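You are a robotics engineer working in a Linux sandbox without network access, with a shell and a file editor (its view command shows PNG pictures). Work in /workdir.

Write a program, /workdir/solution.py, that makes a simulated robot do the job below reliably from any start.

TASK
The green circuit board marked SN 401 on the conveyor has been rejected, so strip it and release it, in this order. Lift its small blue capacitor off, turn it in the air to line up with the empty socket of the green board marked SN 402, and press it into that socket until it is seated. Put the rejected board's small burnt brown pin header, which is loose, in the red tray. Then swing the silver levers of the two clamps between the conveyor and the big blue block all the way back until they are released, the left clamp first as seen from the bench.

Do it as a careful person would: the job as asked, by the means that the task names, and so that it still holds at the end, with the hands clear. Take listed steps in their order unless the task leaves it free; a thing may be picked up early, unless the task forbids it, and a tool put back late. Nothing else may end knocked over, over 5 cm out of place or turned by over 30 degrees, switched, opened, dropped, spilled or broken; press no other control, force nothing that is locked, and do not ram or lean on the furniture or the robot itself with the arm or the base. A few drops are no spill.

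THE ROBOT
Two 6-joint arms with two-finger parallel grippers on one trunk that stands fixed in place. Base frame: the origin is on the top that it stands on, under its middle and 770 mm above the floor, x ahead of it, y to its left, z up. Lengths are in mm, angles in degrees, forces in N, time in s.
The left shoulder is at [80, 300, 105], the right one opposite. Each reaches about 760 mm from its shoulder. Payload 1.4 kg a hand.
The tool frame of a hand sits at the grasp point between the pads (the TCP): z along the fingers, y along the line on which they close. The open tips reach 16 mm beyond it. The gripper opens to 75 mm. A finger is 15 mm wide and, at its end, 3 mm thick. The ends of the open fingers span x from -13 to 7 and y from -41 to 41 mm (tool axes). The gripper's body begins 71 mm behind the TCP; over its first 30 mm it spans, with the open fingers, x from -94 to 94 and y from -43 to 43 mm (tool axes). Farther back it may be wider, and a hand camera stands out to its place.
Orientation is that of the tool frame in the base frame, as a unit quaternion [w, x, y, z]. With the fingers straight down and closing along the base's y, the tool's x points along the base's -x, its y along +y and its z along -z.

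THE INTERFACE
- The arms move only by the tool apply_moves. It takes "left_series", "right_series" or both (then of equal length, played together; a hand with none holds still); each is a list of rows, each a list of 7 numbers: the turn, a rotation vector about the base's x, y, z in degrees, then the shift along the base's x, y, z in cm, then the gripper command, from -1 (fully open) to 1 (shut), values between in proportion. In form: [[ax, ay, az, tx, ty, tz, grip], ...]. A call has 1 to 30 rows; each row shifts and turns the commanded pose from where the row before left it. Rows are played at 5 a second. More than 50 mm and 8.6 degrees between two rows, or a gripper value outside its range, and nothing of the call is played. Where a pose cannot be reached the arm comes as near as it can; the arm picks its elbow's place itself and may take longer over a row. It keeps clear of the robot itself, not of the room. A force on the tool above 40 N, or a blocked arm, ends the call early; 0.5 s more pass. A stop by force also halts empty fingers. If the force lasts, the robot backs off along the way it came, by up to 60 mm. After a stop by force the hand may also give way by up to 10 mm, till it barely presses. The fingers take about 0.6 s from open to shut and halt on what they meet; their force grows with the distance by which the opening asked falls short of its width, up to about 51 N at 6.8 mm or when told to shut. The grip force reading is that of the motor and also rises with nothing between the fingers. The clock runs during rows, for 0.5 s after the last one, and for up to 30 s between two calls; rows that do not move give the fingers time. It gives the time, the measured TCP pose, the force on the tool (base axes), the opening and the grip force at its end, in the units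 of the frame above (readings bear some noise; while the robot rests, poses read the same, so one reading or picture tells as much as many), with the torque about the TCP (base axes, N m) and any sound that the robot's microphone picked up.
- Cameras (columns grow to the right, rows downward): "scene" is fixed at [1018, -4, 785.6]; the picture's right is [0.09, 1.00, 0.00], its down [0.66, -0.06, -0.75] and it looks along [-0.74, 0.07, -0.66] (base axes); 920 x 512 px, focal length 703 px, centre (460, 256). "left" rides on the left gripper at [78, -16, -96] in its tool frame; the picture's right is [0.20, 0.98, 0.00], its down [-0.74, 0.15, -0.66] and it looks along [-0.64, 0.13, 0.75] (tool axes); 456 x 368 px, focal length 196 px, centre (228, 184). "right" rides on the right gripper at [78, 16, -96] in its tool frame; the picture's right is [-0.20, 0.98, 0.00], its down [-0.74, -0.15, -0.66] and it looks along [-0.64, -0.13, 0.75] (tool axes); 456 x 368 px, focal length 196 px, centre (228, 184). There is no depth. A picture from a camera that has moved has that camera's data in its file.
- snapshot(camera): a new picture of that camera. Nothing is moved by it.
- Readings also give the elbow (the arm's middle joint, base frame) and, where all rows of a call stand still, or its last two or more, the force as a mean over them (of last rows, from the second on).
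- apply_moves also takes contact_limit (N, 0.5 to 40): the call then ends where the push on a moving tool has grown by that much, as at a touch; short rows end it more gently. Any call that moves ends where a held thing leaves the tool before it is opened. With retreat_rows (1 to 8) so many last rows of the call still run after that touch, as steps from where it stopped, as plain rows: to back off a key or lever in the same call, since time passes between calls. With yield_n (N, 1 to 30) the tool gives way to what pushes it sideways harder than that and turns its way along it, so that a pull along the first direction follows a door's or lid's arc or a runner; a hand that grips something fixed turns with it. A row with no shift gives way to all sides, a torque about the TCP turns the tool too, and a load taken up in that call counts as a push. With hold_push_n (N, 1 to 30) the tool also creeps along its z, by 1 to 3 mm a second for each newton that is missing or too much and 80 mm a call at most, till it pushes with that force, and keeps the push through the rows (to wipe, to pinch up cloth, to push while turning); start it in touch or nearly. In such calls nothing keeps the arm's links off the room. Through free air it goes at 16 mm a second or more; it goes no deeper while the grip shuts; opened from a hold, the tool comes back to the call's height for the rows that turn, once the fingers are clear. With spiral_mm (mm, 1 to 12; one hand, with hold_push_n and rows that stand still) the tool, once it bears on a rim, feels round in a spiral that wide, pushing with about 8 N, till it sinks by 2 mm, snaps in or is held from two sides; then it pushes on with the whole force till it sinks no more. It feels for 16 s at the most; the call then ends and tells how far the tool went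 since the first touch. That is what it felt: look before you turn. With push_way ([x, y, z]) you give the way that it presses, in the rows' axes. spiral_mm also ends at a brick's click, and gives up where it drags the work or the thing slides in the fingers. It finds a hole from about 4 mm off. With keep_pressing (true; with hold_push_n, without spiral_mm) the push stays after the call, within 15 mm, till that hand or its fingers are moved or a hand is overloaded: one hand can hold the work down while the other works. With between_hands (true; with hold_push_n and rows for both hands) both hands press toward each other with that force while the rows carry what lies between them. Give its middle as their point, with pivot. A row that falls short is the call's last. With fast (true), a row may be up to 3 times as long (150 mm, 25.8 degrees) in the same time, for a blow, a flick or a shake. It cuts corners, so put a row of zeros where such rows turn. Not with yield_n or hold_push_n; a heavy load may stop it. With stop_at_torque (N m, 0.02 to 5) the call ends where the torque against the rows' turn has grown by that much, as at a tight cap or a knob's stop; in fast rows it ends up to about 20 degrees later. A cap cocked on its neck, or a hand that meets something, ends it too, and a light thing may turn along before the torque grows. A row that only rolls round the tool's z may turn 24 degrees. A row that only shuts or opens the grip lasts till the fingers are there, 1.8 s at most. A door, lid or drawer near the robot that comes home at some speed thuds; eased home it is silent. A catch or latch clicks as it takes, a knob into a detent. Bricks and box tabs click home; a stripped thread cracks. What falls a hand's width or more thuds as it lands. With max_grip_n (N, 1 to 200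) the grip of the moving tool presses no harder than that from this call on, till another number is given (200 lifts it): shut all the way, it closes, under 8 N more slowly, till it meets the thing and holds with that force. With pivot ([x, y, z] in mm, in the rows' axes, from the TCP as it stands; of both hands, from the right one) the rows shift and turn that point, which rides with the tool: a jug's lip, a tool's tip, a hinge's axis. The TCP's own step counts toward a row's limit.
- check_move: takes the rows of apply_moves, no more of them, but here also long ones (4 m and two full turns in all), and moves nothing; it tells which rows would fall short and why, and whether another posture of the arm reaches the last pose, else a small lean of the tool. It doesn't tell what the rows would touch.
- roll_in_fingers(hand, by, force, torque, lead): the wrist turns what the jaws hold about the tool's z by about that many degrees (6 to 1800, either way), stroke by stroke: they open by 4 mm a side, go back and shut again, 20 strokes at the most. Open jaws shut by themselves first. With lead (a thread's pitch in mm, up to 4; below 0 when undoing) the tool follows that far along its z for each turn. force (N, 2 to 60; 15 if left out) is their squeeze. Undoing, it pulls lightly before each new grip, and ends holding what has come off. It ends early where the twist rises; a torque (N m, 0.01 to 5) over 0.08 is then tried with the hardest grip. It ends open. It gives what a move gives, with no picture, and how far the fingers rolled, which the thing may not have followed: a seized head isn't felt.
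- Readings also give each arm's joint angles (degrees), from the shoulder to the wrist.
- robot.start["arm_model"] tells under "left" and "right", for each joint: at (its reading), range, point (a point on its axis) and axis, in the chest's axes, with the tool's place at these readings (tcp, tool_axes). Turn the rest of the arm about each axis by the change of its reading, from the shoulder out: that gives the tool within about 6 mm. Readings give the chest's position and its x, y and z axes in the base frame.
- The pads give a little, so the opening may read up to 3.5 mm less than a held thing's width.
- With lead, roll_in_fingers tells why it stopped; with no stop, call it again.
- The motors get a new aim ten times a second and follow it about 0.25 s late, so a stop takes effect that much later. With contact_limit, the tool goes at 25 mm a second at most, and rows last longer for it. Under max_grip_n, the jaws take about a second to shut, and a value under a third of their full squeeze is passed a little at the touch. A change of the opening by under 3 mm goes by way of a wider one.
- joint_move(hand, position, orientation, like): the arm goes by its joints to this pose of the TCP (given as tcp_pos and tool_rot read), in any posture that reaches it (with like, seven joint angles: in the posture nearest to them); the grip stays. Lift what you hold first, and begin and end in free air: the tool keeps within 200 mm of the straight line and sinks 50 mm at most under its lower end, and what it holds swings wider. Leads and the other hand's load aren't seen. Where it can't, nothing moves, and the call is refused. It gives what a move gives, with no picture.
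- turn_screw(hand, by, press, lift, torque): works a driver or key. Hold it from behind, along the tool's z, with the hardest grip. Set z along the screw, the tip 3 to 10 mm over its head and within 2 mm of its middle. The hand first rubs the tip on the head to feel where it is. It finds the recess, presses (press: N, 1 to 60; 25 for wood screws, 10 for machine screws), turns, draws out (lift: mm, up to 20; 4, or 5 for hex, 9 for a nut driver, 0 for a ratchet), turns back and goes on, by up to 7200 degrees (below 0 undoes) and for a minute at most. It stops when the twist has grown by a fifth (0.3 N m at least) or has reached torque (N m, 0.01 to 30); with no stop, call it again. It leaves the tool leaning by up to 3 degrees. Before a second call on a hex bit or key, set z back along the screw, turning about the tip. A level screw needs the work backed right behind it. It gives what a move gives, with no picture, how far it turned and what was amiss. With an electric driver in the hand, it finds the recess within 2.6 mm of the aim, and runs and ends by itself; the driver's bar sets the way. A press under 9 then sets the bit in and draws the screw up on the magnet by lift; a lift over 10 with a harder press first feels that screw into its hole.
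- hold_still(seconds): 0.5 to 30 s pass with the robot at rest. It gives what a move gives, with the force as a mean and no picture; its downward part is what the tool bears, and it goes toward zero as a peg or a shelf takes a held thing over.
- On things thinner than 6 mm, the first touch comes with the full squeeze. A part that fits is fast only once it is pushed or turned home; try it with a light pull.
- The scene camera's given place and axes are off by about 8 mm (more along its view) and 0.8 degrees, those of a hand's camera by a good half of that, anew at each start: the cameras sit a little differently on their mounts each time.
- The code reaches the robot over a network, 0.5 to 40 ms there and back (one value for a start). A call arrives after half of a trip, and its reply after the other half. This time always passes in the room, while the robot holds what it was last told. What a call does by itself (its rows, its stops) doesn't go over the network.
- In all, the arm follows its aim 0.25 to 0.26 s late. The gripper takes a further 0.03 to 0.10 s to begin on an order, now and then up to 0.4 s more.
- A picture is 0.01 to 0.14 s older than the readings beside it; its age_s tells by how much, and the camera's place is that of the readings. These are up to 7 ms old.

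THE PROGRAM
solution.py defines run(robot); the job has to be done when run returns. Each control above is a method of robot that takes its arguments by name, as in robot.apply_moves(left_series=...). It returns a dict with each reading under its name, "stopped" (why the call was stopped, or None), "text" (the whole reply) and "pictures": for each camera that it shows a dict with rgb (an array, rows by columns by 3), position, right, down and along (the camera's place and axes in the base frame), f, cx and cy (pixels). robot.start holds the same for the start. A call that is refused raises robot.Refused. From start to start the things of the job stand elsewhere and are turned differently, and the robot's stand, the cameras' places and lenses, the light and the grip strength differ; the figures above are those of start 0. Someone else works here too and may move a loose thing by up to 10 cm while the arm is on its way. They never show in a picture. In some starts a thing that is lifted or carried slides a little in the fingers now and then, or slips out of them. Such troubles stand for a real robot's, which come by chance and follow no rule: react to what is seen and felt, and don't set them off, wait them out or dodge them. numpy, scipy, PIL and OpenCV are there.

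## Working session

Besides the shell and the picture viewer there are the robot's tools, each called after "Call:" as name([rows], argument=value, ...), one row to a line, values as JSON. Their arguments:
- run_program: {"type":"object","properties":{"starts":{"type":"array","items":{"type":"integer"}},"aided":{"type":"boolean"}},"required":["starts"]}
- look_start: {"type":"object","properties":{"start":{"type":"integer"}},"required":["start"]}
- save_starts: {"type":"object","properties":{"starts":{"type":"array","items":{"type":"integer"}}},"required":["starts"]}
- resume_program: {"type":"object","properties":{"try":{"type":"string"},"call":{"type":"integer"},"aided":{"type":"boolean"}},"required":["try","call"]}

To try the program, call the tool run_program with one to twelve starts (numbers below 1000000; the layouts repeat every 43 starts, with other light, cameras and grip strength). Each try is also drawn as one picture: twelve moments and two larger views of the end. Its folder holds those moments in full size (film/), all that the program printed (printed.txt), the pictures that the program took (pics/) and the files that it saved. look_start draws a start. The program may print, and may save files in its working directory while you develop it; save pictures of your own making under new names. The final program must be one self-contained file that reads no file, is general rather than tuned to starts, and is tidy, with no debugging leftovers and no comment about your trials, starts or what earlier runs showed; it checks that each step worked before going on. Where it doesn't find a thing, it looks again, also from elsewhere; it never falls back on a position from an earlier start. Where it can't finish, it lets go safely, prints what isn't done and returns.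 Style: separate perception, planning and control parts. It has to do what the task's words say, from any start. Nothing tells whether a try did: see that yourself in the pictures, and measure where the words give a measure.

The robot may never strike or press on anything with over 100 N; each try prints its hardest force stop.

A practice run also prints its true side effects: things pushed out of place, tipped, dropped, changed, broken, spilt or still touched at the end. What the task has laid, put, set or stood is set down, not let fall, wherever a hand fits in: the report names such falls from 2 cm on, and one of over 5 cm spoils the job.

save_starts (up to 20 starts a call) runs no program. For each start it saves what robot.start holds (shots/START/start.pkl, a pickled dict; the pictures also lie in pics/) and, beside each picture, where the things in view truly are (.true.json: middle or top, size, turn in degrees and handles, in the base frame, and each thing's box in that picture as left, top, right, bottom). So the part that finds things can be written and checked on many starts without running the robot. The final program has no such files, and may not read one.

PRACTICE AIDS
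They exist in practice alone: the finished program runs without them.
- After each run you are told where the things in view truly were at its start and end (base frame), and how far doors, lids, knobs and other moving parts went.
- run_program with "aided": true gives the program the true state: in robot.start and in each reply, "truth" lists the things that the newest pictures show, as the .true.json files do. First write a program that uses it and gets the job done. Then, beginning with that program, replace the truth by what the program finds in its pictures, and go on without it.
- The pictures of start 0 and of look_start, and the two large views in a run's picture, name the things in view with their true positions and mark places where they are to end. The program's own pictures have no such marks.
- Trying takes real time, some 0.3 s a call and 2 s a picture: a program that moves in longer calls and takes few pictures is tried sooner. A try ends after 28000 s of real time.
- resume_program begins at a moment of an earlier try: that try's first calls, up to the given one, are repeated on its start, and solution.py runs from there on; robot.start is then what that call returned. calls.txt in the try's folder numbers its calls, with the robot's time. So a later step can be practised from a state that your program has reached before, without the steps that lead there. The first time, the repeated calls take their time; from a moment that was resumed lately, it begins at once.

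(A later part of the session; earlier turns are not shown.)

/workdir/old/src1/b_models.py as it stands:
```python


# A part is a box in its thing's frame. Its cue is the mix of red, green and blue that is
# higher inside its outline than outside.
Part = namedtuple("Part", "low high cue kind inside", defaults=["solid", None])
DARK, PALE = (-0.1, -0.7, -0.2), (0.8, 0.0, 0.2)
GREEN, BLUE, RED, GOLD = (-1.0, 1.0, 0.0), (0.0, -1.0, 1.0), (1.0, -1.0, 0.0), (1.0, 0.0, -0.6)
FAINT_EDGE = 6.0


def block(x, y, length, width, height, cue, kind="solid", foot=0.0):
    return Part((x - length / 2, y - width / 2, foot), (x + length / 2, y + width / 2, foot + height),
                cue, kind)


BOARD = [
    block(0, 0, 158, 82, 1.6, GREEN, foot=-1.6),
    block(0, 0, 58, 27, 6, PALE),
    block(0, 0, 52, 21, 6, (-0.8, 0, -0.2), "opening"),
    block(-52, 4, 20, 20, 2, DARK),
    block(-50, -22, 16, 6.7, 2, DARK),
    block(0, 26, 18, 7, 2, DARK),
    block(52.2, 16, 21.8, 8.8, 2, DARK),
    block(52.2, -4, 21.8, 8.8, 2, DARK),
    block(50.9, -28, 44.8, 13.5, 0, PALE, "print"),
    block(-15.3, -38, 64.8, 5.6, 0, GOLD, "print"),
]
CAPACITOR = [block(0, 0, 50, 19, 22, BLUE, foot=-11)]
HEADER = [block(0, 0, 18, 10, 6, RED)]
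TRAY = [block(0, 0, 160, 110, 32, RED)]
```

```bash
cd /workdir && cat src/a_geometry.py src/b_models.py src/c_fit.py
```

```text
"""Strips the rejected board SN 401 and releases its clamps.

The capacitor goes into the socket of SN 402, the burnt header into the red tray, and then
the left and the right clamp lever are swung back. Models of the things are fitted to the
pictures, and each sighting of a board also corrects the arm's own errors.

Poses are 4 x 4 matrices, lengths are in mm, angles in degrees.
"""
import copy
import itertools
from collections import namedtuple
from dataclasses import dataclass

import cv2
import numpy as np
from scipy.optimize import least_squares
from scipy.spatial.transform import Rotation

# ======================================================================================
# Geometry
# ======================================================================================


def turn(vector):
    """Rotation matrix of a rotation vector."""
    return Rotation.from_rotvec(np.radians(vector)).as_matrix()


def turn_of(matrix):
    """Rotation vector of a rotation matrix."""
    return np.degrees(Rotation.from_matrix(matrix[:3, :3]).as_rotvec())


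def pose(position=(0, 0, 0), rotation=None):
    result = np.eye(4)
    result[:3, 3] = position
    if rotation is not None:
        result[:3, :3] = rotation
    return result


def flat_pose(position, yaw=0.0):
    return pose(position, turn([0, 0, yaw]))


def raised(frame, height):
    return pose([0, 0, height]) @ frame


def rolled(angle, height=0.0):
    return pose([0, 0, height], turn([angle, 0, 0]))


def levelled(frame):
    return flat_pose(frame[:3, 3], yaw_of(frame))


def roll_of(frame):
    """How far a pose is rolled about its x axis, to the nearest quarter turn."""
    return 90 * round(np.degrees(np.arctan2(frame[2, 1], frame[2, 2])) / 90)


def inverse(frame):
    return np.linalg.inv(frame)


def apply(frame, points):
    return np.asarray(points, float) @ frame[:3, :3].T + frame[:3, 3]


def bearing(vector):
    return float(np.degrees(np.arctan2(vector[1], vector[0])))


def yaw_of(frame):
    return bearing(frame[:3, 0])


def wrap(angle, period=360.0):
    return (angle + period / 2) % period - period / 2


def unit(vectors):
    return vectors / np.maximum(np.linalg.norm(vectors, axis=-1, keepdims=True), 1e-9)


def blend(first, second, share):
    """The pose that lies a share of the way from one pose to another."""
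    rotation = turn(share * turn_of(second @ inverse(first))) @ first[:3, :3]
    return pose(first[:3, 3] + share * (second - first)[:3, 3], rotation)


def apart(first, second):
    """How far two poses differ, a degree counting as a millimetre."""
    return np.linalg.norm(np.r_[(second - first)[:3, 3], turn_of(second @ inverse(first))])


# ======================================================================================
# Models: the shapes and colours of the things
# ======================================================================================

# A part is a box, a line or a rod in its thing's frame. Its cue is the mix of red, green and
# blue that is higher inside its outline than outside.
Part = namedtuple("Part", "low high cue kind inside", defaults=[None, "solid", None])
DARK, PALE, BROWN, NOT_RED = (-0.1, -0.7, -0.2), (0.8, 0.0, 0.2), (0.35, -1.0, 0.2), (-1.0, 0.5, 0.3)
GREEN, BLUE, RED, GOLD = (-1.0, 1.0, 0.0), (0.0, -1.0, 1.0), (1.0, -1.0, 0.0), (1.0, 0.0, -0.6)


def block(x, y, length, width, height, cue=None, kind="solid", foot=0.0):
    return Part((x - length / 2, y - width / 2, foot), (x + length / 2, y + width / 2, foot + height),
                cue, kind)


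def corners_of(part):
    return np.array(list(itertools.product(*zip(part.low, part.high))), float)


def tint(rgb, cue):
    """How strongly a colour shows, whatever the brightness."""
    return rgb @ np.array(cue, np.float32) / (rgb.max(-1) + 25)


def is_blue(rgb):
    return (tint(rgb, (-0.5, -0.5, 1)) > 0.2) & (tint(rgb, BLUE) > 0.12)


def is_red(rgb):
    return tint(rgb, (1, -0.6, -0.4)) > 0.27


def is_brown(rgb):
    redness = tint(rgb, RED)
    warm = (tint(rgb, (1, 0, -1)) > 0.07) & (tint(rgb, (0, 1, -1)) < 0.16)
    return warm & (redness > 0.02) & (redness < 0.36) & (rgb[..., 0] > 25) & (rgb[..., 1] < 130)


@dataclass(eq=False)
class Thing:
    """Something to look for. Its first part is its body; a stance is a way to rest on a surface."""
    name: str
    parts: list
    colour: object = None
    stances: tuple = (np.eye(4),)
    marks: tuple = ()

    @property
    def corners(self):
        return corners_of(self.parts[0])

    def shift(self, first, second):
        """How far a corner moves at most between two poses."""
        return np.linalg.norm(apply(second - first, self.corners), axis=1).max()


BOARD_THICKNESS, SOCKET_HEIGHT, CONVEYOR_HEIGHT, TRAY_FLOOR = 1.6, 6.0, 157.0, 4.0
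BOARD = [
    block(0, 0, 158, 82, BOARD_THICKNESS, GREEN, "print", -BOARD_THICKNESS),
    block(0, 0, 57.7, 26.8, SOCKET_HEIGHT, PALE),
    block(0, 0, 52, 21, SOCKET_HEIGHT, (-0.8, 0, -0.2), "opening"),
    block(-52, 4, 19.8, 19.8, 2.1, DARK),
    block(-50, -22, 15.8, 6.8, 2.1, DARK),
    block(0, 26, 17.8, 6.8, 2.1, DARK),
    block(52, 16, 21.8, 8.8, 2.1, DARK),
    block(52, -4, 21.8, 8.8, 2.1, DARK),
    block(50.5, -28, 45, 13.8, 0, PALE, "print"),
    block(-15.5, -37.9, 65, 5.4, 0, GOLD, "print"),
]
REJECTED = Thing("the board SN 401", BOARD)
SPARE = Thing("the board SN 402", BOARD)
TRAY = Thing("the red tray", [block(0, 0, 160, 110, 32, RED)], is_red)
HEADER = Thing("the burnt pin header", [block(0, 0, 17.5, 9.8, 4.8, BROWN, foot=-2.5)],
               is_brown, (rolled(0, 2.5), rolled(90, 5), rolled(180, 8)))
SEAT = pose([0, 0, 11])
# Pale marks tell which way up a thing lies: a patch on the mark, a patch to compare it with,
# the normal of their face, and how many percent of the second patch are plain.
Mark = namedtuple("Mark", "pale plain normal percent", defaults=[80])
LETTERING = block(0, 0, 38, 13, 0, foot=10.8)
CAPACITOR = Thing(
    "the capacitor",
    [block(0, 0, 48.4, 18.3, 21.3, BLUE, foot=-10.5)]
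    + [block(end, 0, 1, 10, 12.4, (0, 1, -1), foot=-11) for end in (-24.5, 24.5)],
    is_blue, (SEAT, raised(SEAT, SOCKET_HEIGHT), rolled(90, 9.5), rolled(-90, 9.5), rolled(180, 11)),
    (Mark(LETTERING, LETTERING, (0, 0, 1), 20),
     *(Mark(block(25 * end, 0, 0, 5, 3, foot=-9.5), block(24 * end, 0, 0, 8, 3, foot=5), (end, 0, 0))
       for end in (-1, 1)),
     *(Mark(block(18 * end, 0, 3, 8, 0, foot=-10.5), block(0, 0, 20, 8, 0, foot=-10.5), (0, 0, -1))
       for end in (-1, 1))))

# The station's frame lies on the rejected board, with x pointing away from the bench. A clamp
# turns about its pivot there, from CLAMPED down to zero, which is released.
STATION = flat_pose((0, 0, 0), 90)
BENCH_EDGE = -170.0
CONVEYOR = Part((-82, -900, -400), (500, 900, 2))
PIVOTS = {"left": (93, 52, 45.5), "right": (93, -75, 43.5)}
CLAMPED = 58.0
ROD = turn([0, 0, -CLAMPED]) @ [0.87, 0, 0.49]
LEVER = [Part(5 * ROD, 24 * ROD, PALE, "rod", 3.4)]
# Seen from above, the clamp's L-shaped arm is paler than the rail and darker than the board.
LEVER_AND_ARM = LEVER + [block(x, y, length, width, 0, cue, "print", -2)
                         for x, y, length, width in ((0, 29, 7, 44), (-5.5, 48, 18, 11)) for cue in (PALE, DARK)]


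# ======================================================================================
# Perception
# ======================================================================================

FAINT_EDGE = 6.0


def balance(rgb):
    """Take out the colour cast, going by the pale surfaces, most of which are grey."""
    colours = rgb[::4, ::4].reshape(-1, 3)
    light = colours.sum(1)
    pale = (light > np.percentile(light, 55)) & (colours.max(1) < 250)
    pale &= np.ptp(colours, axis=1) < 0.25 * colours.max(1)
    if pale.sum() < 100:
        return rgb
    return rgb / np.median(3 * colours[pale] / light[pale, None], axis=0)


class View:
    """A picture and the pose of its camera (x right, y down, z along)."""

    def __init__(self, picture):
        self.rgb = balance(np.asarray(picture["rgb"], np.float32))
        axes = np.array([picture["right"], picture["down"], picture["along"]], float).T
        self.camera = pose(picture["position"], Rotation.from_matrix(axes).as_matrix())
        self.focal = float(picture["f"])
        self.centre = np.array([picture["cx"], picture["cy"]], float) - 0.5
        self.usable = np.ones(self.rgb.shape[:2], np.uint8)

    def project(self, points):
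        local = apply(inverse(self.camera), points)
        depth = local[..., 2:]
        pixels = self.centre + self.focal * local[..., :2] / np.maximum(depth, 1e-3)
        return np.clip(pixels, -1e4, 1e4), depth[..., 0]

    def ground(self, pixel, height):
        """Where the ray through a pixel meets a level plane; far away if it points above it."""
        ray = self.camera[:3, :3] @ np.r_[(pixel - self.centre) / self.focal, 1]
        return self.camera[:3, 3] + ray * (self.camera[2, 3] - height) / max(-ray[2], 1e-3)

    def steepness(self, point):
        """The sine of the angle at which the camera looks down on a point."""
        return unit(self.camera[:3, 3] - point)[2]

    def within(self, frame):
        """The same view with its camera given in another frame."""
        view = copy.copy(self)
        view.camera = inverse(frame) @ self.camera
        return view

    def sample(self, image, pixels):
        pixels = np.asarray(pixels, np.float32)
        return cv2.remap(image, pixels, None, cv2.INTER_LINEAR, borderMode=cv2.BORDER_REPLICATE)

    def shows(self, pixels, depth, margin=2):
        height, width = self.usable.shape
        inside = (depth > 10) & np.all(
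            (pixels >= margin) & (pixels <= [width - 1 - margin, height - 1 - margin]), -1)
        index = np.where(inside[..., None], np.rint(pixels), 0).astype(int)
        return inside & (self.usable[index[..., 1], index[..., 0]] > 0)


def outline(part, eye):
    """The edges of a part that stand out from a viewpoint: (start, end, point inside)."""
    low, high = np.array(part.low, float), np.array(part.high, float)
    if part.kind == "line":
        yield low, high, np.array(part.inside, float)
        return
    middle = (low + high) / 2
    if part.kind == "rod":
        flank = part.inside * unit(np.cross(high - low, middle - eye))
        yield from ((low + side, high + side, middle) for side in (flank, -flank))
        tip = high + part.inside * unit(np.cross(middle - eye, flank))
        yield tip - 0.7 * flank, tip + 0.7 * flank, middle
        return
    facing = [(eye[i] < low[i], eye[i] > high[i]) for i in range(3)]
    for along in range(3):
        if high[along] == low[along]:
            continue
        first, second = (i for i in range(3) if i != along)
        for side, other in itertools.product((0, 1), repeat=2):
            on_top = second == 2 and other == 1
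            if part.kind == "solid":
                wanted = facing[first][side] != facing[second][other]
            elif part.kind == "opening":
                wanted = on_top and facing[first][side]
            else:
                wanted = on_top
            if wanted:
                start, end, inside = low.copy(), high.copy(), middle.copy()
                start[first] = end[first] = (low, high)[side][first]
                start[second] = end[second] = (low, high)[other][second]
                if part.kind != "solid":
                    inside[2] = high[2]
                yield start, end, inside


def hidden(points, eye, parts):
    """Which points lie behind one of the solid parts."""
    ray = points - eye
    ray[np.abs(ray) < 1e-9] = 1e-9
    result = np.zeros(len(points), bool)
    for part in parts:
        if part.kind == "solid":
            low = (np.array(part.low) + 0.2 - eye) / ray
            high = (np.array(part.high) - 0.2 - eye) / ray
            enter, leave = np.minimum(low, high).max(1), np.maximum(low, high).min(1)
            result |= (enter < leave) & (enter > 0) & (enter < 1)
    return result


Probes = namedtuple("Probes", "view points normals offsets response part")
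Fit = namedtuple("Fit", "pose support count spread")


def probe_edges(view, parts, frame, reach, blockers):
    """Look across the expected edges of a model, `reach` pixels to either side."""
    eye = apply(inverse(frame), view.camera[:3, 3])
    points, tangents, insides, owners = [], [], [], []
    for index, part in enumerate(parts):
        for start, end, inside in outline(part, eye):
            ends, depth = view.project(apply(frame, [start, end]))
            length = np.linalg.norm(ends[1] - ends[0]) if depth.min() > 10 else 300
            count = int(min(length / 2.5, 60))
            if count < 1:
                continue
            margin = max(0.08, min(0.4, 1.5 / length))
            steps = np.linspace(margin, 1 - margin, count) if count > 1 else np.array([0.5])
            points.append(start + steps[:, None] * (end - start))
            tangents += [unit(end - start)] * count
            insides += [inside] * count
            owners += [index] * count
    if not points:
        return None
    points, owners = np.concatenate(points), np.array(owners)
    pixels, depth = view.project(apply(frame, points))
    keep = view.shows(pixels, depth) & ~hidden(points, eye, parts)
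    for other_parts, other in blockers:
        into = inverse(other) @ frame
        keep &= ~hidden(apply(into, points), apply(into, eye), other_parts)
    if keep.sum() < 3:
        return None
    points, pixels, depth, owners = points[keep], pixels[keep], depth[keep], owners[keep]
    along = unit(view.project(apply(frame, points + np.array(tangents)[keep]))[0] - pixels)
    normals = along[:, ::-1] * [1, -1]
    inward = view.project(apply(frame, points + 0.1 * (np.array(insides)[keep] - points)))[0]
    normals *= np.where(np.sum((inward - pixels) * normals, 1) < 0, -1, 1)[:, None]

    steps = np.arange(-reach - 2, reach + 2.01, 0.5)
    line = pixels[:, None] + steps[:, None] * normals[:, None]
    colours = sum(view.sample(view.rgb, line + k * along[:, None]) for k in (-1, 0, 1)) / 3
    cues = np.array([part.cue for part in parts], np.float32)[owners]
    profile = np.einsum("nmc,nc->nm", colours, cues)
    slope = cv2.filter2D(profile, -1, np.array([[-1, -2, -2, 0, 2, 2, 1]], np.float32) / 10)
    slope = np.maximum(slope[:, 4:-4], 0) ** 2
    slope *= view.shows(line[:, 4:-4], depth[:, None], margin=1)
    response = slope / (slope.max(1, keepdims=True) + FAINT_EDGE ** 2)
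    offsets = steps[4:-4] + np.sum(pixels * normals, 1)[:, None]
    return Probes(view, points, normals, offsets, response, owners)


def edge_terms(probes, frame, pivot, width):
    """Residuals, weights and derivatives of the probed edges at a pose."""
    view = probes.view
    world = apply(frame, probes.points)
    pixels, depth = view.project(world)
    gaps = probes.offsets - np.sum(pixels * probes.normals, 1)[:, None]
    pull = probes.response * np.exp(-0.5 * (gaps / width) ** 2)
    mass = pull.sum(1)
    residual = (pull * gaps).sum(1) / (mass + 1e-9) * (1 + min(0.7, 0.5 / width ** 2))
    weight = mass ** 2 / (mass ** 2 + 1)
    lean = -np.sum((pixels - view.centre) * probes.normals, 1) / view.focal
    rate = (np.c_[probes.normals, lean] * (view.focal / depth)[:, None]) @ view.camera[:3, :3].T
    return residual, weight, np.c_[rate, np.radians(np.cross(world - pivot, rate))]


def fit_model(views, parts, guess, doubt, reach=6, pivot=None, blockers=(), start=None):
    """Refine the pose of a model on the edges in one or more views.

    `doubt` is how far the guess may be off: along x, y, z and about x, y, z at `pivot`.
    The result tells the share of edges that were met, their number and the doubt left.
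    """
    pivot = guess[:3, 3] if pivot is None else np.asarray(pivot, float)
    prior = np.diag(1 / np.asarray(doubt, float) ** 2)
    frame = guess if start is None else start
    widths = [reach / 1.5 ** k for k in range(1, 9) if reach / 1.5 ** k > 1.1] + [1.0, 0.8, 0.8]
    for width in widths:
        probed = [probe_edges(view, parts, frame, np.ceil(2.5 * width), blockers) for view in views]
        probed = [probes for probes in probed if probes is not None]
        if not probed:
            return Fit(guess, 0.0, 0, np.asarray(doubt, float))
        for _ in range(4):
            terms = [edge_terms(probes, frame, pivot, width) for probes in probed]
            residual, weight, rates = (np.concatenate(term) for term in zip(*terms))
            weighted = rates.T * weight / (1.2 * width) ** 2
            moved = frame @ inverse(guess)
            drift = np.r_[apply(moved, pivot) - pivot, turn_of(moved)]
            information = weighted @ rates + prior
            step = np.linalg.solve(information, weighted @ residual - prior @ drift)
            frame = pose(pivot + step[:3], turn(step[3:])) @ pose(-pivot) @ frame
    met = (weight > 0.5) & (np.abs(residual) < 0.7)
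    return Fit(frame, float(met.mean()), int(met.sum()), np.sqrt(np.diag(np.linalg.inv(information))))
```

```bash
cd /workdir && cat src/d_search.py src/e_fingers.py src/f_shapes.py
```

```text
Plan = namedtuple("Plan", "rgb seen corner cell")


def plan_view(view, height, low, high, cell):
    """The picture laid onto a level plane, between two corners; x runs along the columns."""
    xs, ys = np.meshgrid(np.arange(low[0], high[0], cell), np.arange(low[1], high[1], cell))
    pixels, depth = view.project(np.stack([xs, ys, np.full(xs.shape, float(height))], -1))
    seen = view.shows(pixels, depth, margin=1)
    grain = cell * view.focal / np.median(depth[seen]) if seen.any() else 1
    smooth = cv2.GaussianBlur(view.rgb, (0, 0), max(0.4, 0.35 * grain))
    return Plan(view.sample(smooth, pixels), seen, np.array(low, float), cell)


def paint(patches, yaw, cell, radius):
    """A turned pattern of (part, value) patches on a ground of zero."""
    fine = 4
    size = 2 * radius + 1
    canvas = np.zeros((size * fine, size * fine), np.float32)
    for part, value in patches:
        (x0, y0, _), (x1, y1, _) = part.low, part.high
        corners = apply(flat_pose((0, 0, 0), yaw), [[x0, y0, 0], [x1, y0, 0], [x1, y1, 0], [x0, y1, 0]])
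        corners = (corners[:, :2] / cell + radius + 0.5) * fine - 0.5
        cv2.fillConvexPoly(canvas, np.rint(corners * 16).astype(np.int32), float(value), shift=4)
    return cv2.resize(canvas, (size, size), interpolation=cv2.INTER_AREA)


def match_pattern(plan, layers, yaws, height, count):
    """The likeliest poses of a pattern. Each layer is an image of the plan and its patches."""
    extent = max(np.hypot(*part.high[:2]) for _, patches in layers for part, _ in patches)
    radius = int(extent / plan.cell) + 1
    best = np.full(plan.seen.shape, -np.inf, np.float32)
    best_yaw = np.zeros(plan.seen.shape)
    for yaw in yaws:
        score = 0
        for image, patches in layers:
            pattern = paint(patches, yaw, plan.cell, radius)
            score = score + cv2.filter2D(image * plan.seen, -1, pattern / np.abs(pattern).sum(),
                                         borderType=cv2.BORDER_CONSTANT)
        best_yaw[score > best] = yaw
        best = np.maximum(best, score)
    found = []
    for _ in range(count):
        row, column = np.unravel_index(np.argmax(best), best.shape)
        place = plan.corner + plan.cell * np.array([column, row])
        found.append((float(best[row, column]), flat_pose([*place, height], best_yaw[row, column])))
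        cv2.circle(best, (int(column), int(row)), max(2, radius // 4), -np.inf, -1)
    return found


def board_guesses(view, height, low, high, yaws):
    """Places where a board may lie, by its pattern of dark and pale parts and by its green."""
    plan = plan_view(view, height, low, high, 2.5)
    green = np.clip((tint(plan.rgb, (-0.8, 1, -0.2)) - 0.03) / 0.1, 0, 1)
    light = np.log(plan.rgb @ np.array([0.4, 0.5, 0.1], np.float32) + 20)
    relief = (light - cv2.medianBlur((40 * light).astype(np.uint8), 15) / np.float32(40)) * plan.seen
    relief = np.clip(relief / (np.sqrt(cv2.GaussianBlur(relief ** 2, (0, 0), 8)) + 0.05), -1.5, 1.5)
    shape = [(block(0, 0, 182, 106, 0, GREEN), -1), (BOARD[0], 1)] + [(part, 0) for part in BOARD[1:]]
    marks = [(part._replace(low=np.subtract(part.low, 4), high=np.add(part.high, 4)), 0.4)
             for part in BOARD if part.cue == DARK]
    marks += [(part, {DARK: -1, PALE: 0.7, GOLD: 0.3}.get(part.cue, 0)) for part in BOARD[1:]]
    guesses = match_pattern(plan, [(green, shape), (relief, marks)], yaws, height, 3)
    return [guess for score, guess in guesses if score > 0.15]


def search_board(view, height, near, radius, yaws, pivot, blockers=()):
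    """The best fit of a board within a radius of a place, allowing for a misplaced camera."""
    doubt = [20, 20, 12, 4, 4, 5]
    across = unit(np.cross([0, 0, 1], view.camera[:3, 2]))
    best = Fit(None, 0.0, 0, None)
    for pitch, rise in ((0, 0), (4, 0), (-4, 0), (0, -12), (0, 12), (4, -12), (-4, 12), (4, 12), (-4, -12)):
        error = pose(np.add(pivot, [0, 0, rise]), turn(across * pitch)) @ pose(-np.asarray(pivot))
        trial = view.within(inverse(error))
        for guess in board_guesses(trial, height, near[:2] - radius - 90, near[:2] + radius + 90, yaws):
            fit = fit_model([view], BOARD, guess, doubt, 7, pivot, blockers, inverse(error) @ guess)
            best = max(best, fit, key=lambda fit: fit.support * fit.count)
        if best.support > 0.6 and best.count > 100:
            break
    return best


# The edges of the wide open fingers that stand out in the left hand's camera (tool frame).
FINGER_OUTLINES = np.array([
    [(6.2, -50.4, -25.3), (6, -45, -11.8), (5.8, -40.3, 14.6), (6.4, -37.5, 15.2),
     (-5.1, -37.5, 14.7), (-19.9, -37.6, -2.4)],
    [(2.8, 58.2, -31.3), (3.6, 47.6, -8.6), (7.2, 39.7, 14.2), (4.9, 38.1, 15.6),
     (-4.8, 37.8, 14.6), (-20.7, 37.3, -5.3)]])
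# Cuts through a finger: their z, the x of its back, and its thickness. Its front is at x = 7.
FINGER_CUTS = np.array([(16, -5, 3), (8, -11, 5), (0, -17, 7), (-8, -23, 9), (-20, -31, 14),
                        (-32, -39, 20), (-46, -48, 28), (-66, -52, 27)], float)
GRIPPER_BODY = Part((-94, -48, -101), (8, 48, -66))
FULL_OPENING = 75.0


def finger_corners(opening):
    corners = np.array([(x, opening / 2 + y, z) for z, back, thickness in FINGER_CUTS
                        for x, y in ((7, 0), (7, thickness), (back, 0), (back, 0.4 * thickness))])
    return corners, corners * [1, -1, 1]


def finger_boxes(opening):
    return [Part(np.minimum(low, high), np.maximum(low, high)) for corners in finger_corners(opening + 2)
            for low, high in zip(corners[1::4], corners[6::4])]


def fit_fingers(views, side):
    """Where the open fingers truly are, in views whose cameras are given in the tool frame."""
    parts = [Part(start, end, DARK, "line", (outline[0] + outline[-1]) / 2)
             for outline in FINGER_OUTLINES * [1, 1 if side == "left" else -1, 1]
             for start, end in zip(outline, outline[1:])]
    fits = [fit_model(views, parts, np.eye(4), [5, 5, 5, 0.5, 0.5, 0.5], 10, start=pose([x, y, 0]))
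            for x, y in itertools.product((-8, 0, 8), repeat=2)]
    return max(fits, key=lambda fit: fit.count)


def mask_gripper(view, tool, opening, load):
    """Mark what a gripper and the corners of its load hide in a view as not usable."""
    for corners in (*finger_corners(opening), corners_of(GRIPPER_BODY), *load):
        pixels, depth = view.project(apply(tool, corners))
        if depth.min() > 5:
            cv2.fillConvexPoly(view.usable, cv2.convexHull(np.rint(pixels).astype(np.int32)), 0)
    view.usable = cv2.erode(view.usable, np.ones((3, 3), np.uint8))


def squared(held):
    """A held part's pose in the tool frame, set flat and midway between the pads."""
    normal = held[:3, np.argmax(np.abs(held[1, :3]))]
    return pose(held[:3, 3] * [1, 0, 1], turn(np.degrees(np.cross(normal, [0, normal[1], 0]))) @ held[:3, :3])


def fit_held(view, thing, held, opening, blockers):
    """Where a thing lies between the fingers; the view and the blockers are given in the tool frame.

    A picture tells little about the thing's distance, so that is kept unless it has slid.
    """
    sight = held[:3, 3] - view.camera[:3, 3]
    frame = pose(rotation=turn([0, np.degrees(np.arctan2(sight[0], sight[2])), 0]))
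    view, held = view.within(frame), inverse(frame) @ squared(held)
    view.usable = np.ones_like(view.usable)
    blockers = [(parts, inverse(frame) @ place) for parts, place in [(finger_boxes(opening), np.eye(4)), *blockers]]
    fit = fit_model([view], thing.parts, held, [2, 0.7, 0.2, 0.3, 3, 0.3], 4, blockers=blockers)
    if fit.support < 0.7 or thing.shift(held, fit.pose) > 3:
        slid = [pose(held[:3, 3] + [x, 0, z], turn([0, pitch, 0]) @ held[:3, :3])
                for x, z, pitch in itertools.product((0, -6, 6), (0, -6, 6), (0, -15, 15))]
        fits = [fit_model([view], thing.parts, held, [8, 0.7, 5, 0.3, 15, 0.3], 6, blockers=blockers, start=start)
                for start in slid]
        fit = max(fit, *fits, key=lambda fit: fit.support * fit.count)
    return fit._replace(pose=frame @ fit.pose)


Match = namedtuple("Match", "pose overlap shown area")


class Blob:
    """A patch of one colour in a view, filled out to its hull, to lay silhouettes over."""

    def __init__(self, view, contour):
        self.view = view
        left, top, width, height = cv2.boundingRect(contour)
        margin = 4 + int(0.7 * max(width, height))
        self.corner = np.maximum([left - margin, top - margin], 0)
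        self.usable = view.usable[self.corner[1]:top + height + margin, self.corner[0]:left + width + margin]
        self.mask = self.fill(contour[:, 0])
        self.area = cv2.countNonZero(self.mask)
        self.middle = self.middle_of(self.mask)

    def fill(self, pixels):
        hull = cv2.convexHull(np.rint((pixels - self.corner) * 16).astype(np.int32))
        return cv2.fillConvexPoly(np.zeros_like(self.usable), hull, 1, shift=4) & self.usable

    def middle_of(self, mask):
        moments = cv2.moments(mask, True)
        return self.corner + np.array([moments["m10"], moments["m01"]]) / max(moments["m00"], 1)

    def silhouette(self, corners, frame):
        return self.fill(self.view.project(apply(frame, corners))[0])

    def overlap(self, corners, frame):
        drawn = self.silhouette(corners, frame)
        return cv2.countNonZero(drawn & self.mask) / max(cv2.countNonZero(drawn | self.mask), 1)

    def centred(self, corners, frame):
        """A pose shifted on its level so that its silhouette is centred on the blob."""
        height = apply(frame, corners)[:, 2].mean()
        middle = self.view.ground(self.middle, height)
        frame = pose(middle - apply(frame, corners).mean(0)) @ frame
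        for _ in range(2):
            drawn = self.silhouette(corners, frame)
            if drawn.any():
                frame = pose(middle - self.view.ground(self.middle_of(drawn), height)) @ frame
        return frame

    def improve(self, corners, frame):
        """Shift and turn a pose on its level for as long as the overlap grows."""
        best = self.overlap(corners, frame)
        for step in np.array([8, 4, 2, 1]) * np.ptp(corners[:, 0]) / 100:
            angle = 100 * step / np.ptp(corners[:, 0])
            moves = [flat_pose((sign * step * x, sign * step * y, 0), sign * angle * z)
                     for x, y, z in np.eye(3) for sign in (1, -1)]
            for _ in range(6):
                trials = [pose(frame[:3, 3]) @ move @ pose(-frame[:3, 3]) @ frame for move in moves]
                overlaps = [self.overlap(corners, trial) for trial in trials]
                if max(overlaps) <= best:
                    break
                best, frame = max(overlaps), trials[int(np.argmax(overlaps))]
        return frame

    def match(self, corners, frame):
        pixels = self.view.project(apply(frame, corners))[0].astype(np.float32)
        whole = max(cv2.contourArea(cv2.convexHull(pixels)), 1)
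        return Match(frame, self.overlap(corners, frame), self.area / whole, self.area)


def find_shapes(view, thing, stances, level, near, radius, hints):
    """Match a thing's silhouette, resting on a level near a place, to each patch of its colour."""
    mask = thing.colour(cv2.GaussianBlur(view.rgb, (0, 0), 0.7)).astype(np.uint8) & view.usable
    mask = cv2.morphologyEx(mask, cv2.MORPH_CLOSE, np.ones((3, 3), np.uint8))
    mask = cv2.morphologyEx(mask, cv2.MORPH_OPEN, np.ones((3, 3), np.uint8))
    corners = thing.corners
    for contour in cv2.findContours(mask, cv2.RETR_EXTERNAL, cv2.CHAIN_APPROX_SIMPLE)[0]:
        blob = Blob(view, contour)
        place = view.ground(blob.middle, level + np.ptp(corners[:, 2]) / 2)
        expected = np.prod(np.ptp(corners, axis=0)[:2]) * (view.focal / view.project(place)[1]) ** 2
        if np.linalg.norm((place - near)[:2]) > radius or not 0.2 < blob.area / expected < 4:
            continue
        for stance in stances:
            starts = [blob.centred(corners, flat_pose((0, 0, level), yaw) @ stance) for yaw in range(0, 180, 15)]
            starts.sort(key=lambda start: -blob.overlap(corners, start))
            for frame in [blob.improve(corners, start) for start in starts[:2] + hints] + starts:
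                yield blob.match(corners, frame)


def inside_and_round(view, thing, frame):
    """The colours within a thing's silhouette and those round it; None if too little of it shows."""
    pixels, depth = view.project(apply(frame, thing.corners))
    hull = cv2.convexHull(np.rint(pixels).astype(np.int32))
    drawn = cv2.fillConvexPoly(np.zeros_like(view.usable), hull, 1)
    inside = view.rgb[cv2.erode(drawn, None) & view.usable > 0]
    ring = view.rgb[(cv2.dilate(drawn, None, iterations=3) - cv2.dilate(drawn, None)) & view.usable > 0]
    if depth.min() < 10 or min(len(inside), len(ring)) < 8 or len(inside) < 0.3 * cv2.contourArea(hull):
        return None
    return inside, ring


def marks_shown(view, thing, frame):
    """One for each mark that shows where a pose has it, less one for each that is missing."""
    shares = np.array(list(itertools.product(np.linspace(0, 1, 6), repeat=3)))
    score = 0.0
    for mark in thing.marks:
        points = np.array([part.low + shares * np.subtract(part.high, part.low) for part in mark[:2]])
        pixels, depth = view.project(apply(frame, points))
        shown = view.shows(pixels, depth)
        facing = unit(apply(inverse(frame), view.camera[:3, 3]) - points[0, 0]) @ mark.normal
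        if facing > 0.2 and shown.mean(1).min() > 0.4:
            paleness = tint(view.sample(view.rgb, pixels), (1, 0, 0))
            contrast = np.percentile(paleness[0, shown[0]], 80) - np.percentile(paleness[1, shown[1]], mark.percent)
            score += min(2 * facing, 1) * np.clip(contrast / 0.13 - 1, -1, 1)
    return score


def fit_resting(view, thing, guess, blockers, play):
    """Refine a small part's pose, which may leave its level by some play in mm.

    Gives a merit, which is zero if the part is not there, and the pose.
    """
    colours = inside_and_round(view, thing, guess)
    if colours is None:
        return 0.0, guess
    parts = [thing.parts[0]._replace(cue=NOT_RED)] if is_red(colours[1]).mean() > 0.5 else thing.parts
    doubt = [2.5, 2.5, 0.3 + play, 0.3 + 3 * play, 0.3 + 3 * play, 6]
    fit = fit_model([view], parts, guess, doubt, 4, blockers=blockers)
    colours = inside_and_round(view, thing, fit.pose)
    if fit.support < 0.5 + 0.05 * play or fit.count < 6 or colours is None:
        return 0.0, guess
    unlike = np.mean(np.linalg.norm(colours[1] - np.median(colours[0], 0), axis=1) > 25)
    if unlike < 0.8 or thing.colour(colours[0]).mean() < 0.55:
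        return 0.0, guess
    odd = 0.05 * play + 0.08 * (roll_of(guess) != 0)
    return fit.support + 2 * unlike + 0.2 * marks_shown(view, thing, fit.pose) - odd, fit.pose


def steadied(view, known, found):
    """A part's newly found pose, less the change that a shallow view cannot tell from an error in height."""
    steepness = view.steepness(found[:3, 3])
    ahead = unit((found - view.camera)[:3, 3] * [1, 1, 0])
    shift = (found - known)[:3, 3] @ ahead
    if steepness > 0.42 or abs(shift) * steepness > 3 or abs(wrap(yaw_of(found) - yaw_of(known), 180)) > 20:
        return found
    return pose(found[:3, 3] - shift * ahead, known[:3, :3])


def find_lever(view, parts, guess, starts, doubt):
    """The best fit of a clamp's gleaming lever, whose angle may be off the guess by `doubt`."""

    def merit(fit):
        pixels = view.project(apply(fit.pose, np.outer(np.linspace(8, 23, 8), ROD)))[0]
        gleam = view.sample(view.rgb, pixels[None]).min(-1)
        return fit.support * np.mean((gleam / 255) ** 2)

    return max((fit_model([view], parts, guess, [2, 2, 2, 0.5, 0.5, doubt], 5, start=start) for start in starts),
               key=merit)
```

```bash
cd /workdir && cat src/r_job.py
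```

```text
class Job:
    """The steps of the task. Each looks, acts, and looks again until it sees that it is done."""

    def __init__(self, robot):
        self.rig = Rig(robot)
        self.cell, self.places = self.rig.cell, self.rig.cell.places

    def persist(self, attempt, tries, allowance=0.0):
        """Repeat an attempt until it reports success; where no plan is found, make do with less room."""
        self.rig.allowance = allowance
        for _ in range(tries):
            try:
                if attempt():
                    return
            except Trouble as trouble:
                print(f"Trying again: {trouble}.")
                if isinstance(trouble, NoPlan):
                    self.rig.allowance = min(self.rig.allowance + 0.25, MOST_ALLOWANCE)
        raise Trouble("it did not work in several tries")

    # Moving a small part

    def move(self, thing, finished):
        """Take a part to its target, through stopovers if need be, until `finished` says so."""

        def attempt():
            hand = self.rig.active
            try:
                if not hand.load:
                    hand = self.rig.locate(thing)
                    if finished(hand):
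                        return True
                    hand = self.fetch(thing, hand)
                self.deliver(hand)
            except Dropped as drop:
                self.cell.note_fall(thing, drop.position)
                raise
            return False

        self.persist(attempt, 14)

    def fetch(self, thing, seeker):
        """Pick a part up with the hand that suits best, and give that hand."""
        for sides in (self.rig.hands, None):
            picks = (plan_picks(self.rig.space_for, sides or [seeker.side], thing, self.cell, targets_for)
                     or plan_picks(self.rig.space_for, sides or [seeker.side], thing, self.cell, stops_for))
            if not picks:
                raise NoPlan(f"no hand can take {thing.name} where it lies")
            _, side, grasp = picks[0]
            if side == seeker.side:
                break
            seeker = self.rig.locate(thing, self.rig.hands[side])
        self.pick(seeker, thing, grasp)
        return seeker

    def pick(self, hand, thing, grasp):
        """Come down on a part, following it by sight, and lift it."""

        def track(must_see):
            planned = self.places[thing]
            seen = self.rig.observe(hand, thing, planned[:3, 3])
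            series = approach(levelled(self.places[thing]) @ grasp.tool)
            ease = self.rig.space_for(hand.side, hand.opening, thing).ease(series[None])[0]
            if (must_see and not seen) or thing.shift(planned, self.places[thing]) > 15 or ease < 0:
                raise Trouble(f"{thing.name} is not where it was")
            return series

        hand.set_opening(opening_for(grasp.width))
        self.rig.travel(hand, approach(levelled(self.places[thing]) @ grasp.tool)[0])
        series = track(must_see=True)
        try:
            hand.glide(series[1])
            grip = track(must_see=False)[2]
            self.cell.handled.add(thing)
            hand.settle(grip, 1.5, 3)
            hand.set_opening(0)
            if not hand.grips(grasp.width):
                hand.set_opening(opening_for(grasp.width))
                raise Trouble(f"the fingers did not get hold of {thing.name}")
            if thing is CAPACITOR:
                self.rig.observe(hand, thing, self.places[thing][:3, 3])
            origin = self.places.pop(thing)
            hand.load = Load(thing, squared(inverse(hand.tool) @ origin), grasp.width, origin)
            if thing is CAPACITOR and self.cell.bearer(origin[:3, 3]) is SPARE:
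                self.check_loose(hand)
        finally:
            self.back_out(hand)

    def check_loose(self, hand):
        """Lift the capacitor a little off SN 402, and put it back if the board comes along."""
        grip, board = hand.goal, self.places[SPARE]
        hand.glide(raised(grip, 12), speed=30)
        view = hand.look()
        stays, follows = (fit_model([view], BOARD, raised(board, height), [2] * 6, 5).count for height in (0, 12))
        if follows > stays:
            hand.glide(grip, speed=20)
            self.let_go(hand)
            raise Trouble(f"{CAPACITOR.name} is fast in its socket")

    def back_out(self, hand):
        hand.glide(*approach(hand.goal)[1::-1])

    def watch_load(self, hand, view, board):
        """See how the capacitor lies in the fingers, for it may have slid. `board` is where SN 402 shows."""
        blockers = [(BOARD, inverse(hand.tool) @ board)]
        fit = fit_held(view.within(hand.tool), CAPACITOR, hand.load.held, hand.opening, blockers)
        if fit.support > 0.5:
            hand.load = hand.load._replace(held=fit.pose)

    def placing(self, hand):
        """The best pose at its target for what a hand holds, or None if it reaches none."""
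        thing = hand.load.thing
        targets, costs = targets_for(thing, self.cell, hand.load.origin)
        best, _ = plan_placing(self.rig.space_for(hand.side, opening_for(hand.load.width)), hand.load.held,
                               targets, costs)
        return None if best is None else targets[best]

    def deliver(self, hand):
        """Carry a part to its target, turning it on the way, or to a stopover for a new grasp."""
        thing = hand.load.thing
        home = SPARE if thing is CAPACITOR else TRAY
        target = self.placing(hand) if hand.load.misses < 2 else None
        if target is not None and roll_of(hand.load.origin):
            self.set_down(hand, target)
            return
        if target is not None:
            lookout = raised(approach(target @ inverse(hand.load.held))[0], 40)
            if self.rig.space_of(hand).ease(lookout[None, None], 25, False)[0] > FEASIBLE:
                self.rig.travel(hand, lookout)
            self.rig.end_visit(SPARE)
            view = self.rig.observe(hand, home, self.places[home][:3, 3], 150)
            if not view:
                self.rig.locate(home, hand)
            elif thing is CAPACITOR:
                self.watch_load(hand, view, self.places[SPARE])
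            target = self.placing(hand)
        if target is None:
            self.stop_over(hand)
        elif thing is CAPACITOR:
            self.insert(hand, inverse(self.places[SPARE]) @ target)
        else:
            self.set_down(hand, target, TRAY)

    def stop_over(self, hand):
        """Set a part down where it can be taken anew, or else where it came from."""
        stop = plan_stopover(self.rig.space_for, hand.side, hand.load, self.cell)
        self.set_down(hand, hand.load.origin if stop is None else stop)

    def set_down(self, hand, place, container=None):
        series = approach(place @ inverse(hand.load.held))
        self.rig.travel(hand, series[0])
        if container:
            planned = self.places[container]
            self.rig.observe(hand, container, planned[:3, 3], 150)
            if apart(planned, self.places[container]) > 25:
                raise Trouble(f"{container.name} is not where it was")
        try:
            hand.glide(*series[1:], speed=40)
            self.let_go(hand)
        finally:
            self.back_out(hand)

    def let_go(self, hand):
        load, hand.load = hand.load, None
        place = hand.tool @ load.held
        self.places[load.thing] = levelled(place) @ rolled(roll_of(place))
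        hand.set_opening(opening_for(load.width))

    # The capacitor

    def insert(self, hand, seat):
        """Line the capacitor up over the socket by sight, and work it in with one corner first."""
        space = self.rig.space_for(hand.side, hand.opening)
        way = plan_entry(space, self.places[SPARE], seat, hand.load.held)
        if way is None:
            raise NoPlan(f"the {hand.side} hand has no way into the socket")

        def tools():
            return self.places[SPARE] @ way @ inverse(hand.load.held)

        def line_up():
            before = tools()[0]
            view = self.rig.observe(hand, SPARE, self.places[SPARE][:3, 3])
            if not view:
                raise Trouble(f"{SPARE.name} is not where it was")
            self.watch_load(hand, view, self.places[SPARE])
            if apart(before, tools()[0]) > 8 and space.ease(tools()[None, :4])[0] < 0:
                raise Trouble(f"{CAPACITOR.name} has slid in the fingers")

        self.rig.travel(hand, tools()[0])
        try:
            line_up()
            hand.glide(tools()[1], speed=30)
            line_up()
            hand.settle(tools()[2], 1.2, 2)
            self.rig.end_visit(SPARE)
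            if self.load_heights(hand).min() > SOCKET_HEIGHT - 0.7:
                hand.load = hand.load._replace(misses=hand.load.misses + 1)
                raise Trouble(f"{CAPACITOR.name} has missed the socket")
            hand.glide(*tools()[3:], speed=15)
            hand.relax()
            self.let_go(hand)
        finally:
            self.back_out(hand)

    def load_heights(self, hand):
        """How high above SN 402 the lower corners of the held capacitor are seen to be."""
        view = hand.look()
        board = self.cell.find_board(view, SPARE, None, hand.tool[:3, 3], 0)
        board = self.places[SPARE] if board is None else board
        self.watch_load(hand, view, board)
        corners = list(itertools.product((-25, 25), (-9.5, 9.5), [-11]))
        return apply(inverse(board) @ hand.tool @ hand.load.held, corners)[:, 2]

    def measure_seat(self, hand):
        """How far the capacitor is from its seat, seen from two sides: a pose in the socket's frame."""
        views = []
        for aside in (-45, 45, 0):
            view = self.rig.visit(hand, SPARE, self.places[SPARE][:3, 3], 60, 35, aside)
            if view:
                views.append(view.within(self.places[SPARE]))
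            if len(views) == 2:
                guess = inverse(self.places[SPARE]) @ self.places[CAPACITOR]
                fit = max((fit_model(views, CAPACITOR.parts, start, [3, 3, 4, 4, 5, 3], 6, blockers=[(BOARD, np.eye(4))])
                           for start in (guess, SEAT)), key=lambda fit: fit.support)
                if fit.support > 0.55:
                    self.places[CAPACITOR] = self.places[SPARE] @ fit.pose
                    return fit.pose @ inverse(SEAT)
        raise Trouble(f"{CAPACITOR.name} cannot be made out in its socket")

    def bearing_pose(self, hand):
        """Where the shut fingers of a hand bear on the seated capacitor."""
        top = apply(self.places[SPARE] @ SEAT, [0, 0, 11])
        tool = plan_press(self.rig.space_for(hand.side, 0, CAPACITOR), top)
        if tool is None:
            raise NoPlan(f"the {hand.side} hand cannot press on {CAPACITOR.name}")
        return tool

    def press(self, hand):
        """Press on the middle of the capacitor's top, with the other hand if need be. Gives the hand."""
        try:
            self.bearing_pose(hand)
        except NoPlan:
            self.bearing_pose(self.rig.other(hand))
            hand = self.rig.locate(SPARE, self.rig.other(hand))
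        hand.set_opening(0)
        self.rig.travel(hand, raised(self.bearing_pose(hand), 35))
        if not self.rig.observe(hand, SPARE, self.places[SPARE][:3, 3]):
            raise Trouble(f"{SPARE.name} is not where it was")
        try:
            hand.settle(raised(self.bearing_pose(hand), 9), 1.5, 2)
            free = hand.force[2]
            hand.nudge([0, 0, -10], speed=15)
            for _ in range(6):
                if hand.force[2] - free > 18:
                    break
                hand.nudge([0, 0, -1.5])
        finally:
            self.rig.end_visit(SPARE)
            self.back_out(hand)
        return hand

    def capacitor_seated(self, hand):
        """If the capacitor is in the socket, press it home; tells whether it is seated then."""
        offset = inverse(self.places[SPARE]) @ self.places[CAPACITOR]
        if np.linalg.norm(offset[:2, 3]) > 12 or abs(wrap(yaw_of(offset), 180)) > 8 or roll_of(offset):
            return False
        offset = self.measure_seat(self.press(hand))
        rise = apply(offset, CAPACITOR.corners + SEAT[:3, 3])[:, 2].max() - apply(SEAT, CAPACITOR.corners)[:, 2].max()
        if 1.5 < rise < 4.5:
            raise Trouble(f"{CAPACITOR.name} still stands {rise:.1f} mm too high")
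        return rise <= 1.5

    def move_capacitor(self):
        self.rig.survey()
        self.move(CAPACITOR, self.capacitor_seated)

    # The header

    def header_in_tray(self, hand):
        if self.places[HEADER][2, 3] > CONVEYOR_HEIGHT / 2:
            return False
        self.rig.locate(TRAY, hand)
        return self.cell.bearer(self.places[HEADER][:3, 3]) is TRAY

    def move_header(self):
        self.rig.overview(TRAY)
        self.move(HEADER, self.header_in_tray)

    # The clamps

    def read_lever(self, hand, clamp, swing_known):
        """Look at a lever from where a hand is, and note where it is. Tells whether it was seen."""
        view = hand.look()
        self.rig.register(hand, view, REJECTED, None, 0)
        return self.cell.read_lever(view, clamp, swing_known)

    def face_lever(self, clamp, swing_known):
        """Bring the hand that suits best before a lever and find it. Gives the hand and its swing."""
        located = None
        for _ in range(4):
            swing = plan_swing(self.rig.space_for, self.cell, clamp, located)
            if swing is None or swing.side == located:
                break
            located = self.rig.locate(REJECTED, self.rig.hands[swing.side]).side
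        if swing is None or swing.side != located:
            raise NoPlan(f"no hand can swing the {clamp} lever")
        hand = self.rig.hands[located]
        hand.set_opening(LEVER_OPENING)
        planned = self.cell.swings[clamp]
        before = lever_approach(swing_grips(swing, self.cell, clamp, [planned])[0])[0]
        for height in (0, 25, 50):
            self.rig.travel(hand, raised(before, height))
            if self.read_lever(hand, clamp, swing_known):
                return hand, swing
        raise Trouble(f"the {clamp} lever was not found")

    def swing_lever(self, hand, clamp, swing):
        """Take hold of a lever, the hand standing before it, and swing it back to its stop."""

        def grips():
            return swing_grips(swing, self.cell, clamp, np.linspace(self.cell.swings[clamp], 0, 12))

        try:
            hand.glide(lever_approach(grips()[0])[1])
            self.read_lever(hand, clamp, swing_known=True)
            hand.settle(grips()[0], 2, 2)
            hand.set_opening(0)
            if not hand.grips(7):
                raise Trouble(f"the fingers did not get hold of the {clamp} lever")
            hand.glide(*grips()[1:], speed=50)
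            self.cell.swings[clamp] = 0.0
            hand.pull(pull_direction(self.cell, clamp), 24, 33)
            hand.relax()
        finally:
            self.rig.end_visit(REJECTED)
            hand.set_opening(LEVER_OPENING)
            hand.glide(*lever_approach(hand.goal)[1::-1])

    def release(self, clamp):
        """Swing a lever back until it is seen to stand at its stop."""
        swings_made = 0

        def released():
            return self.cell.swings[clamp] < 2.5 * max(swings_made, 1)

        def attempt():
            nonlocal swings_made
            seen = self.rig.overview_lever(clamp)
            if seen and released():
                return True
            hand, swing = self.face_lever(clamp, seen)
            if released():
                return True
            self.swing_lever(hand, clamp, swing)
            swings_made += 1
            return False

        self.persist(attempt, 6, MOST_ALLOWANCE)

    # The end

    def withdraw(self):
        """Set down what is still held, and take both arms out of the way."""
        for hand in (self.rig.active, self.rig.other(self.rig.active)):

            def attempt():
                if hand.load:
                    self.stop_over(hand)
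                self.rig.park(hand)
                return True

            try:
                self.persist(attempt, 4)
            except Trouble:
                print(f"The {hand.side} arm could not be withdrawn.")


def run(robot):
    job = Job(robot)
    steps = [("seat the capacitor in SN 402", job.move_capacitor),
             ("put the header in the red tray", job.move_header),
             ("release the left clamp", lambda: job.release("left")),
             ("release the right clamp", lambda: job.release("right"))]
    for number, (name, step) in enumerate(steps):
        try:
            step()
        except Trouble as trouble:
            print(f"Could not {name}: {trouble}.")
            print("Not done: " + "; ".join(name for name, _ in steps[number:]) + ".")
            break
    else:
        print("All steps are done.")
    job.withdraw()
```

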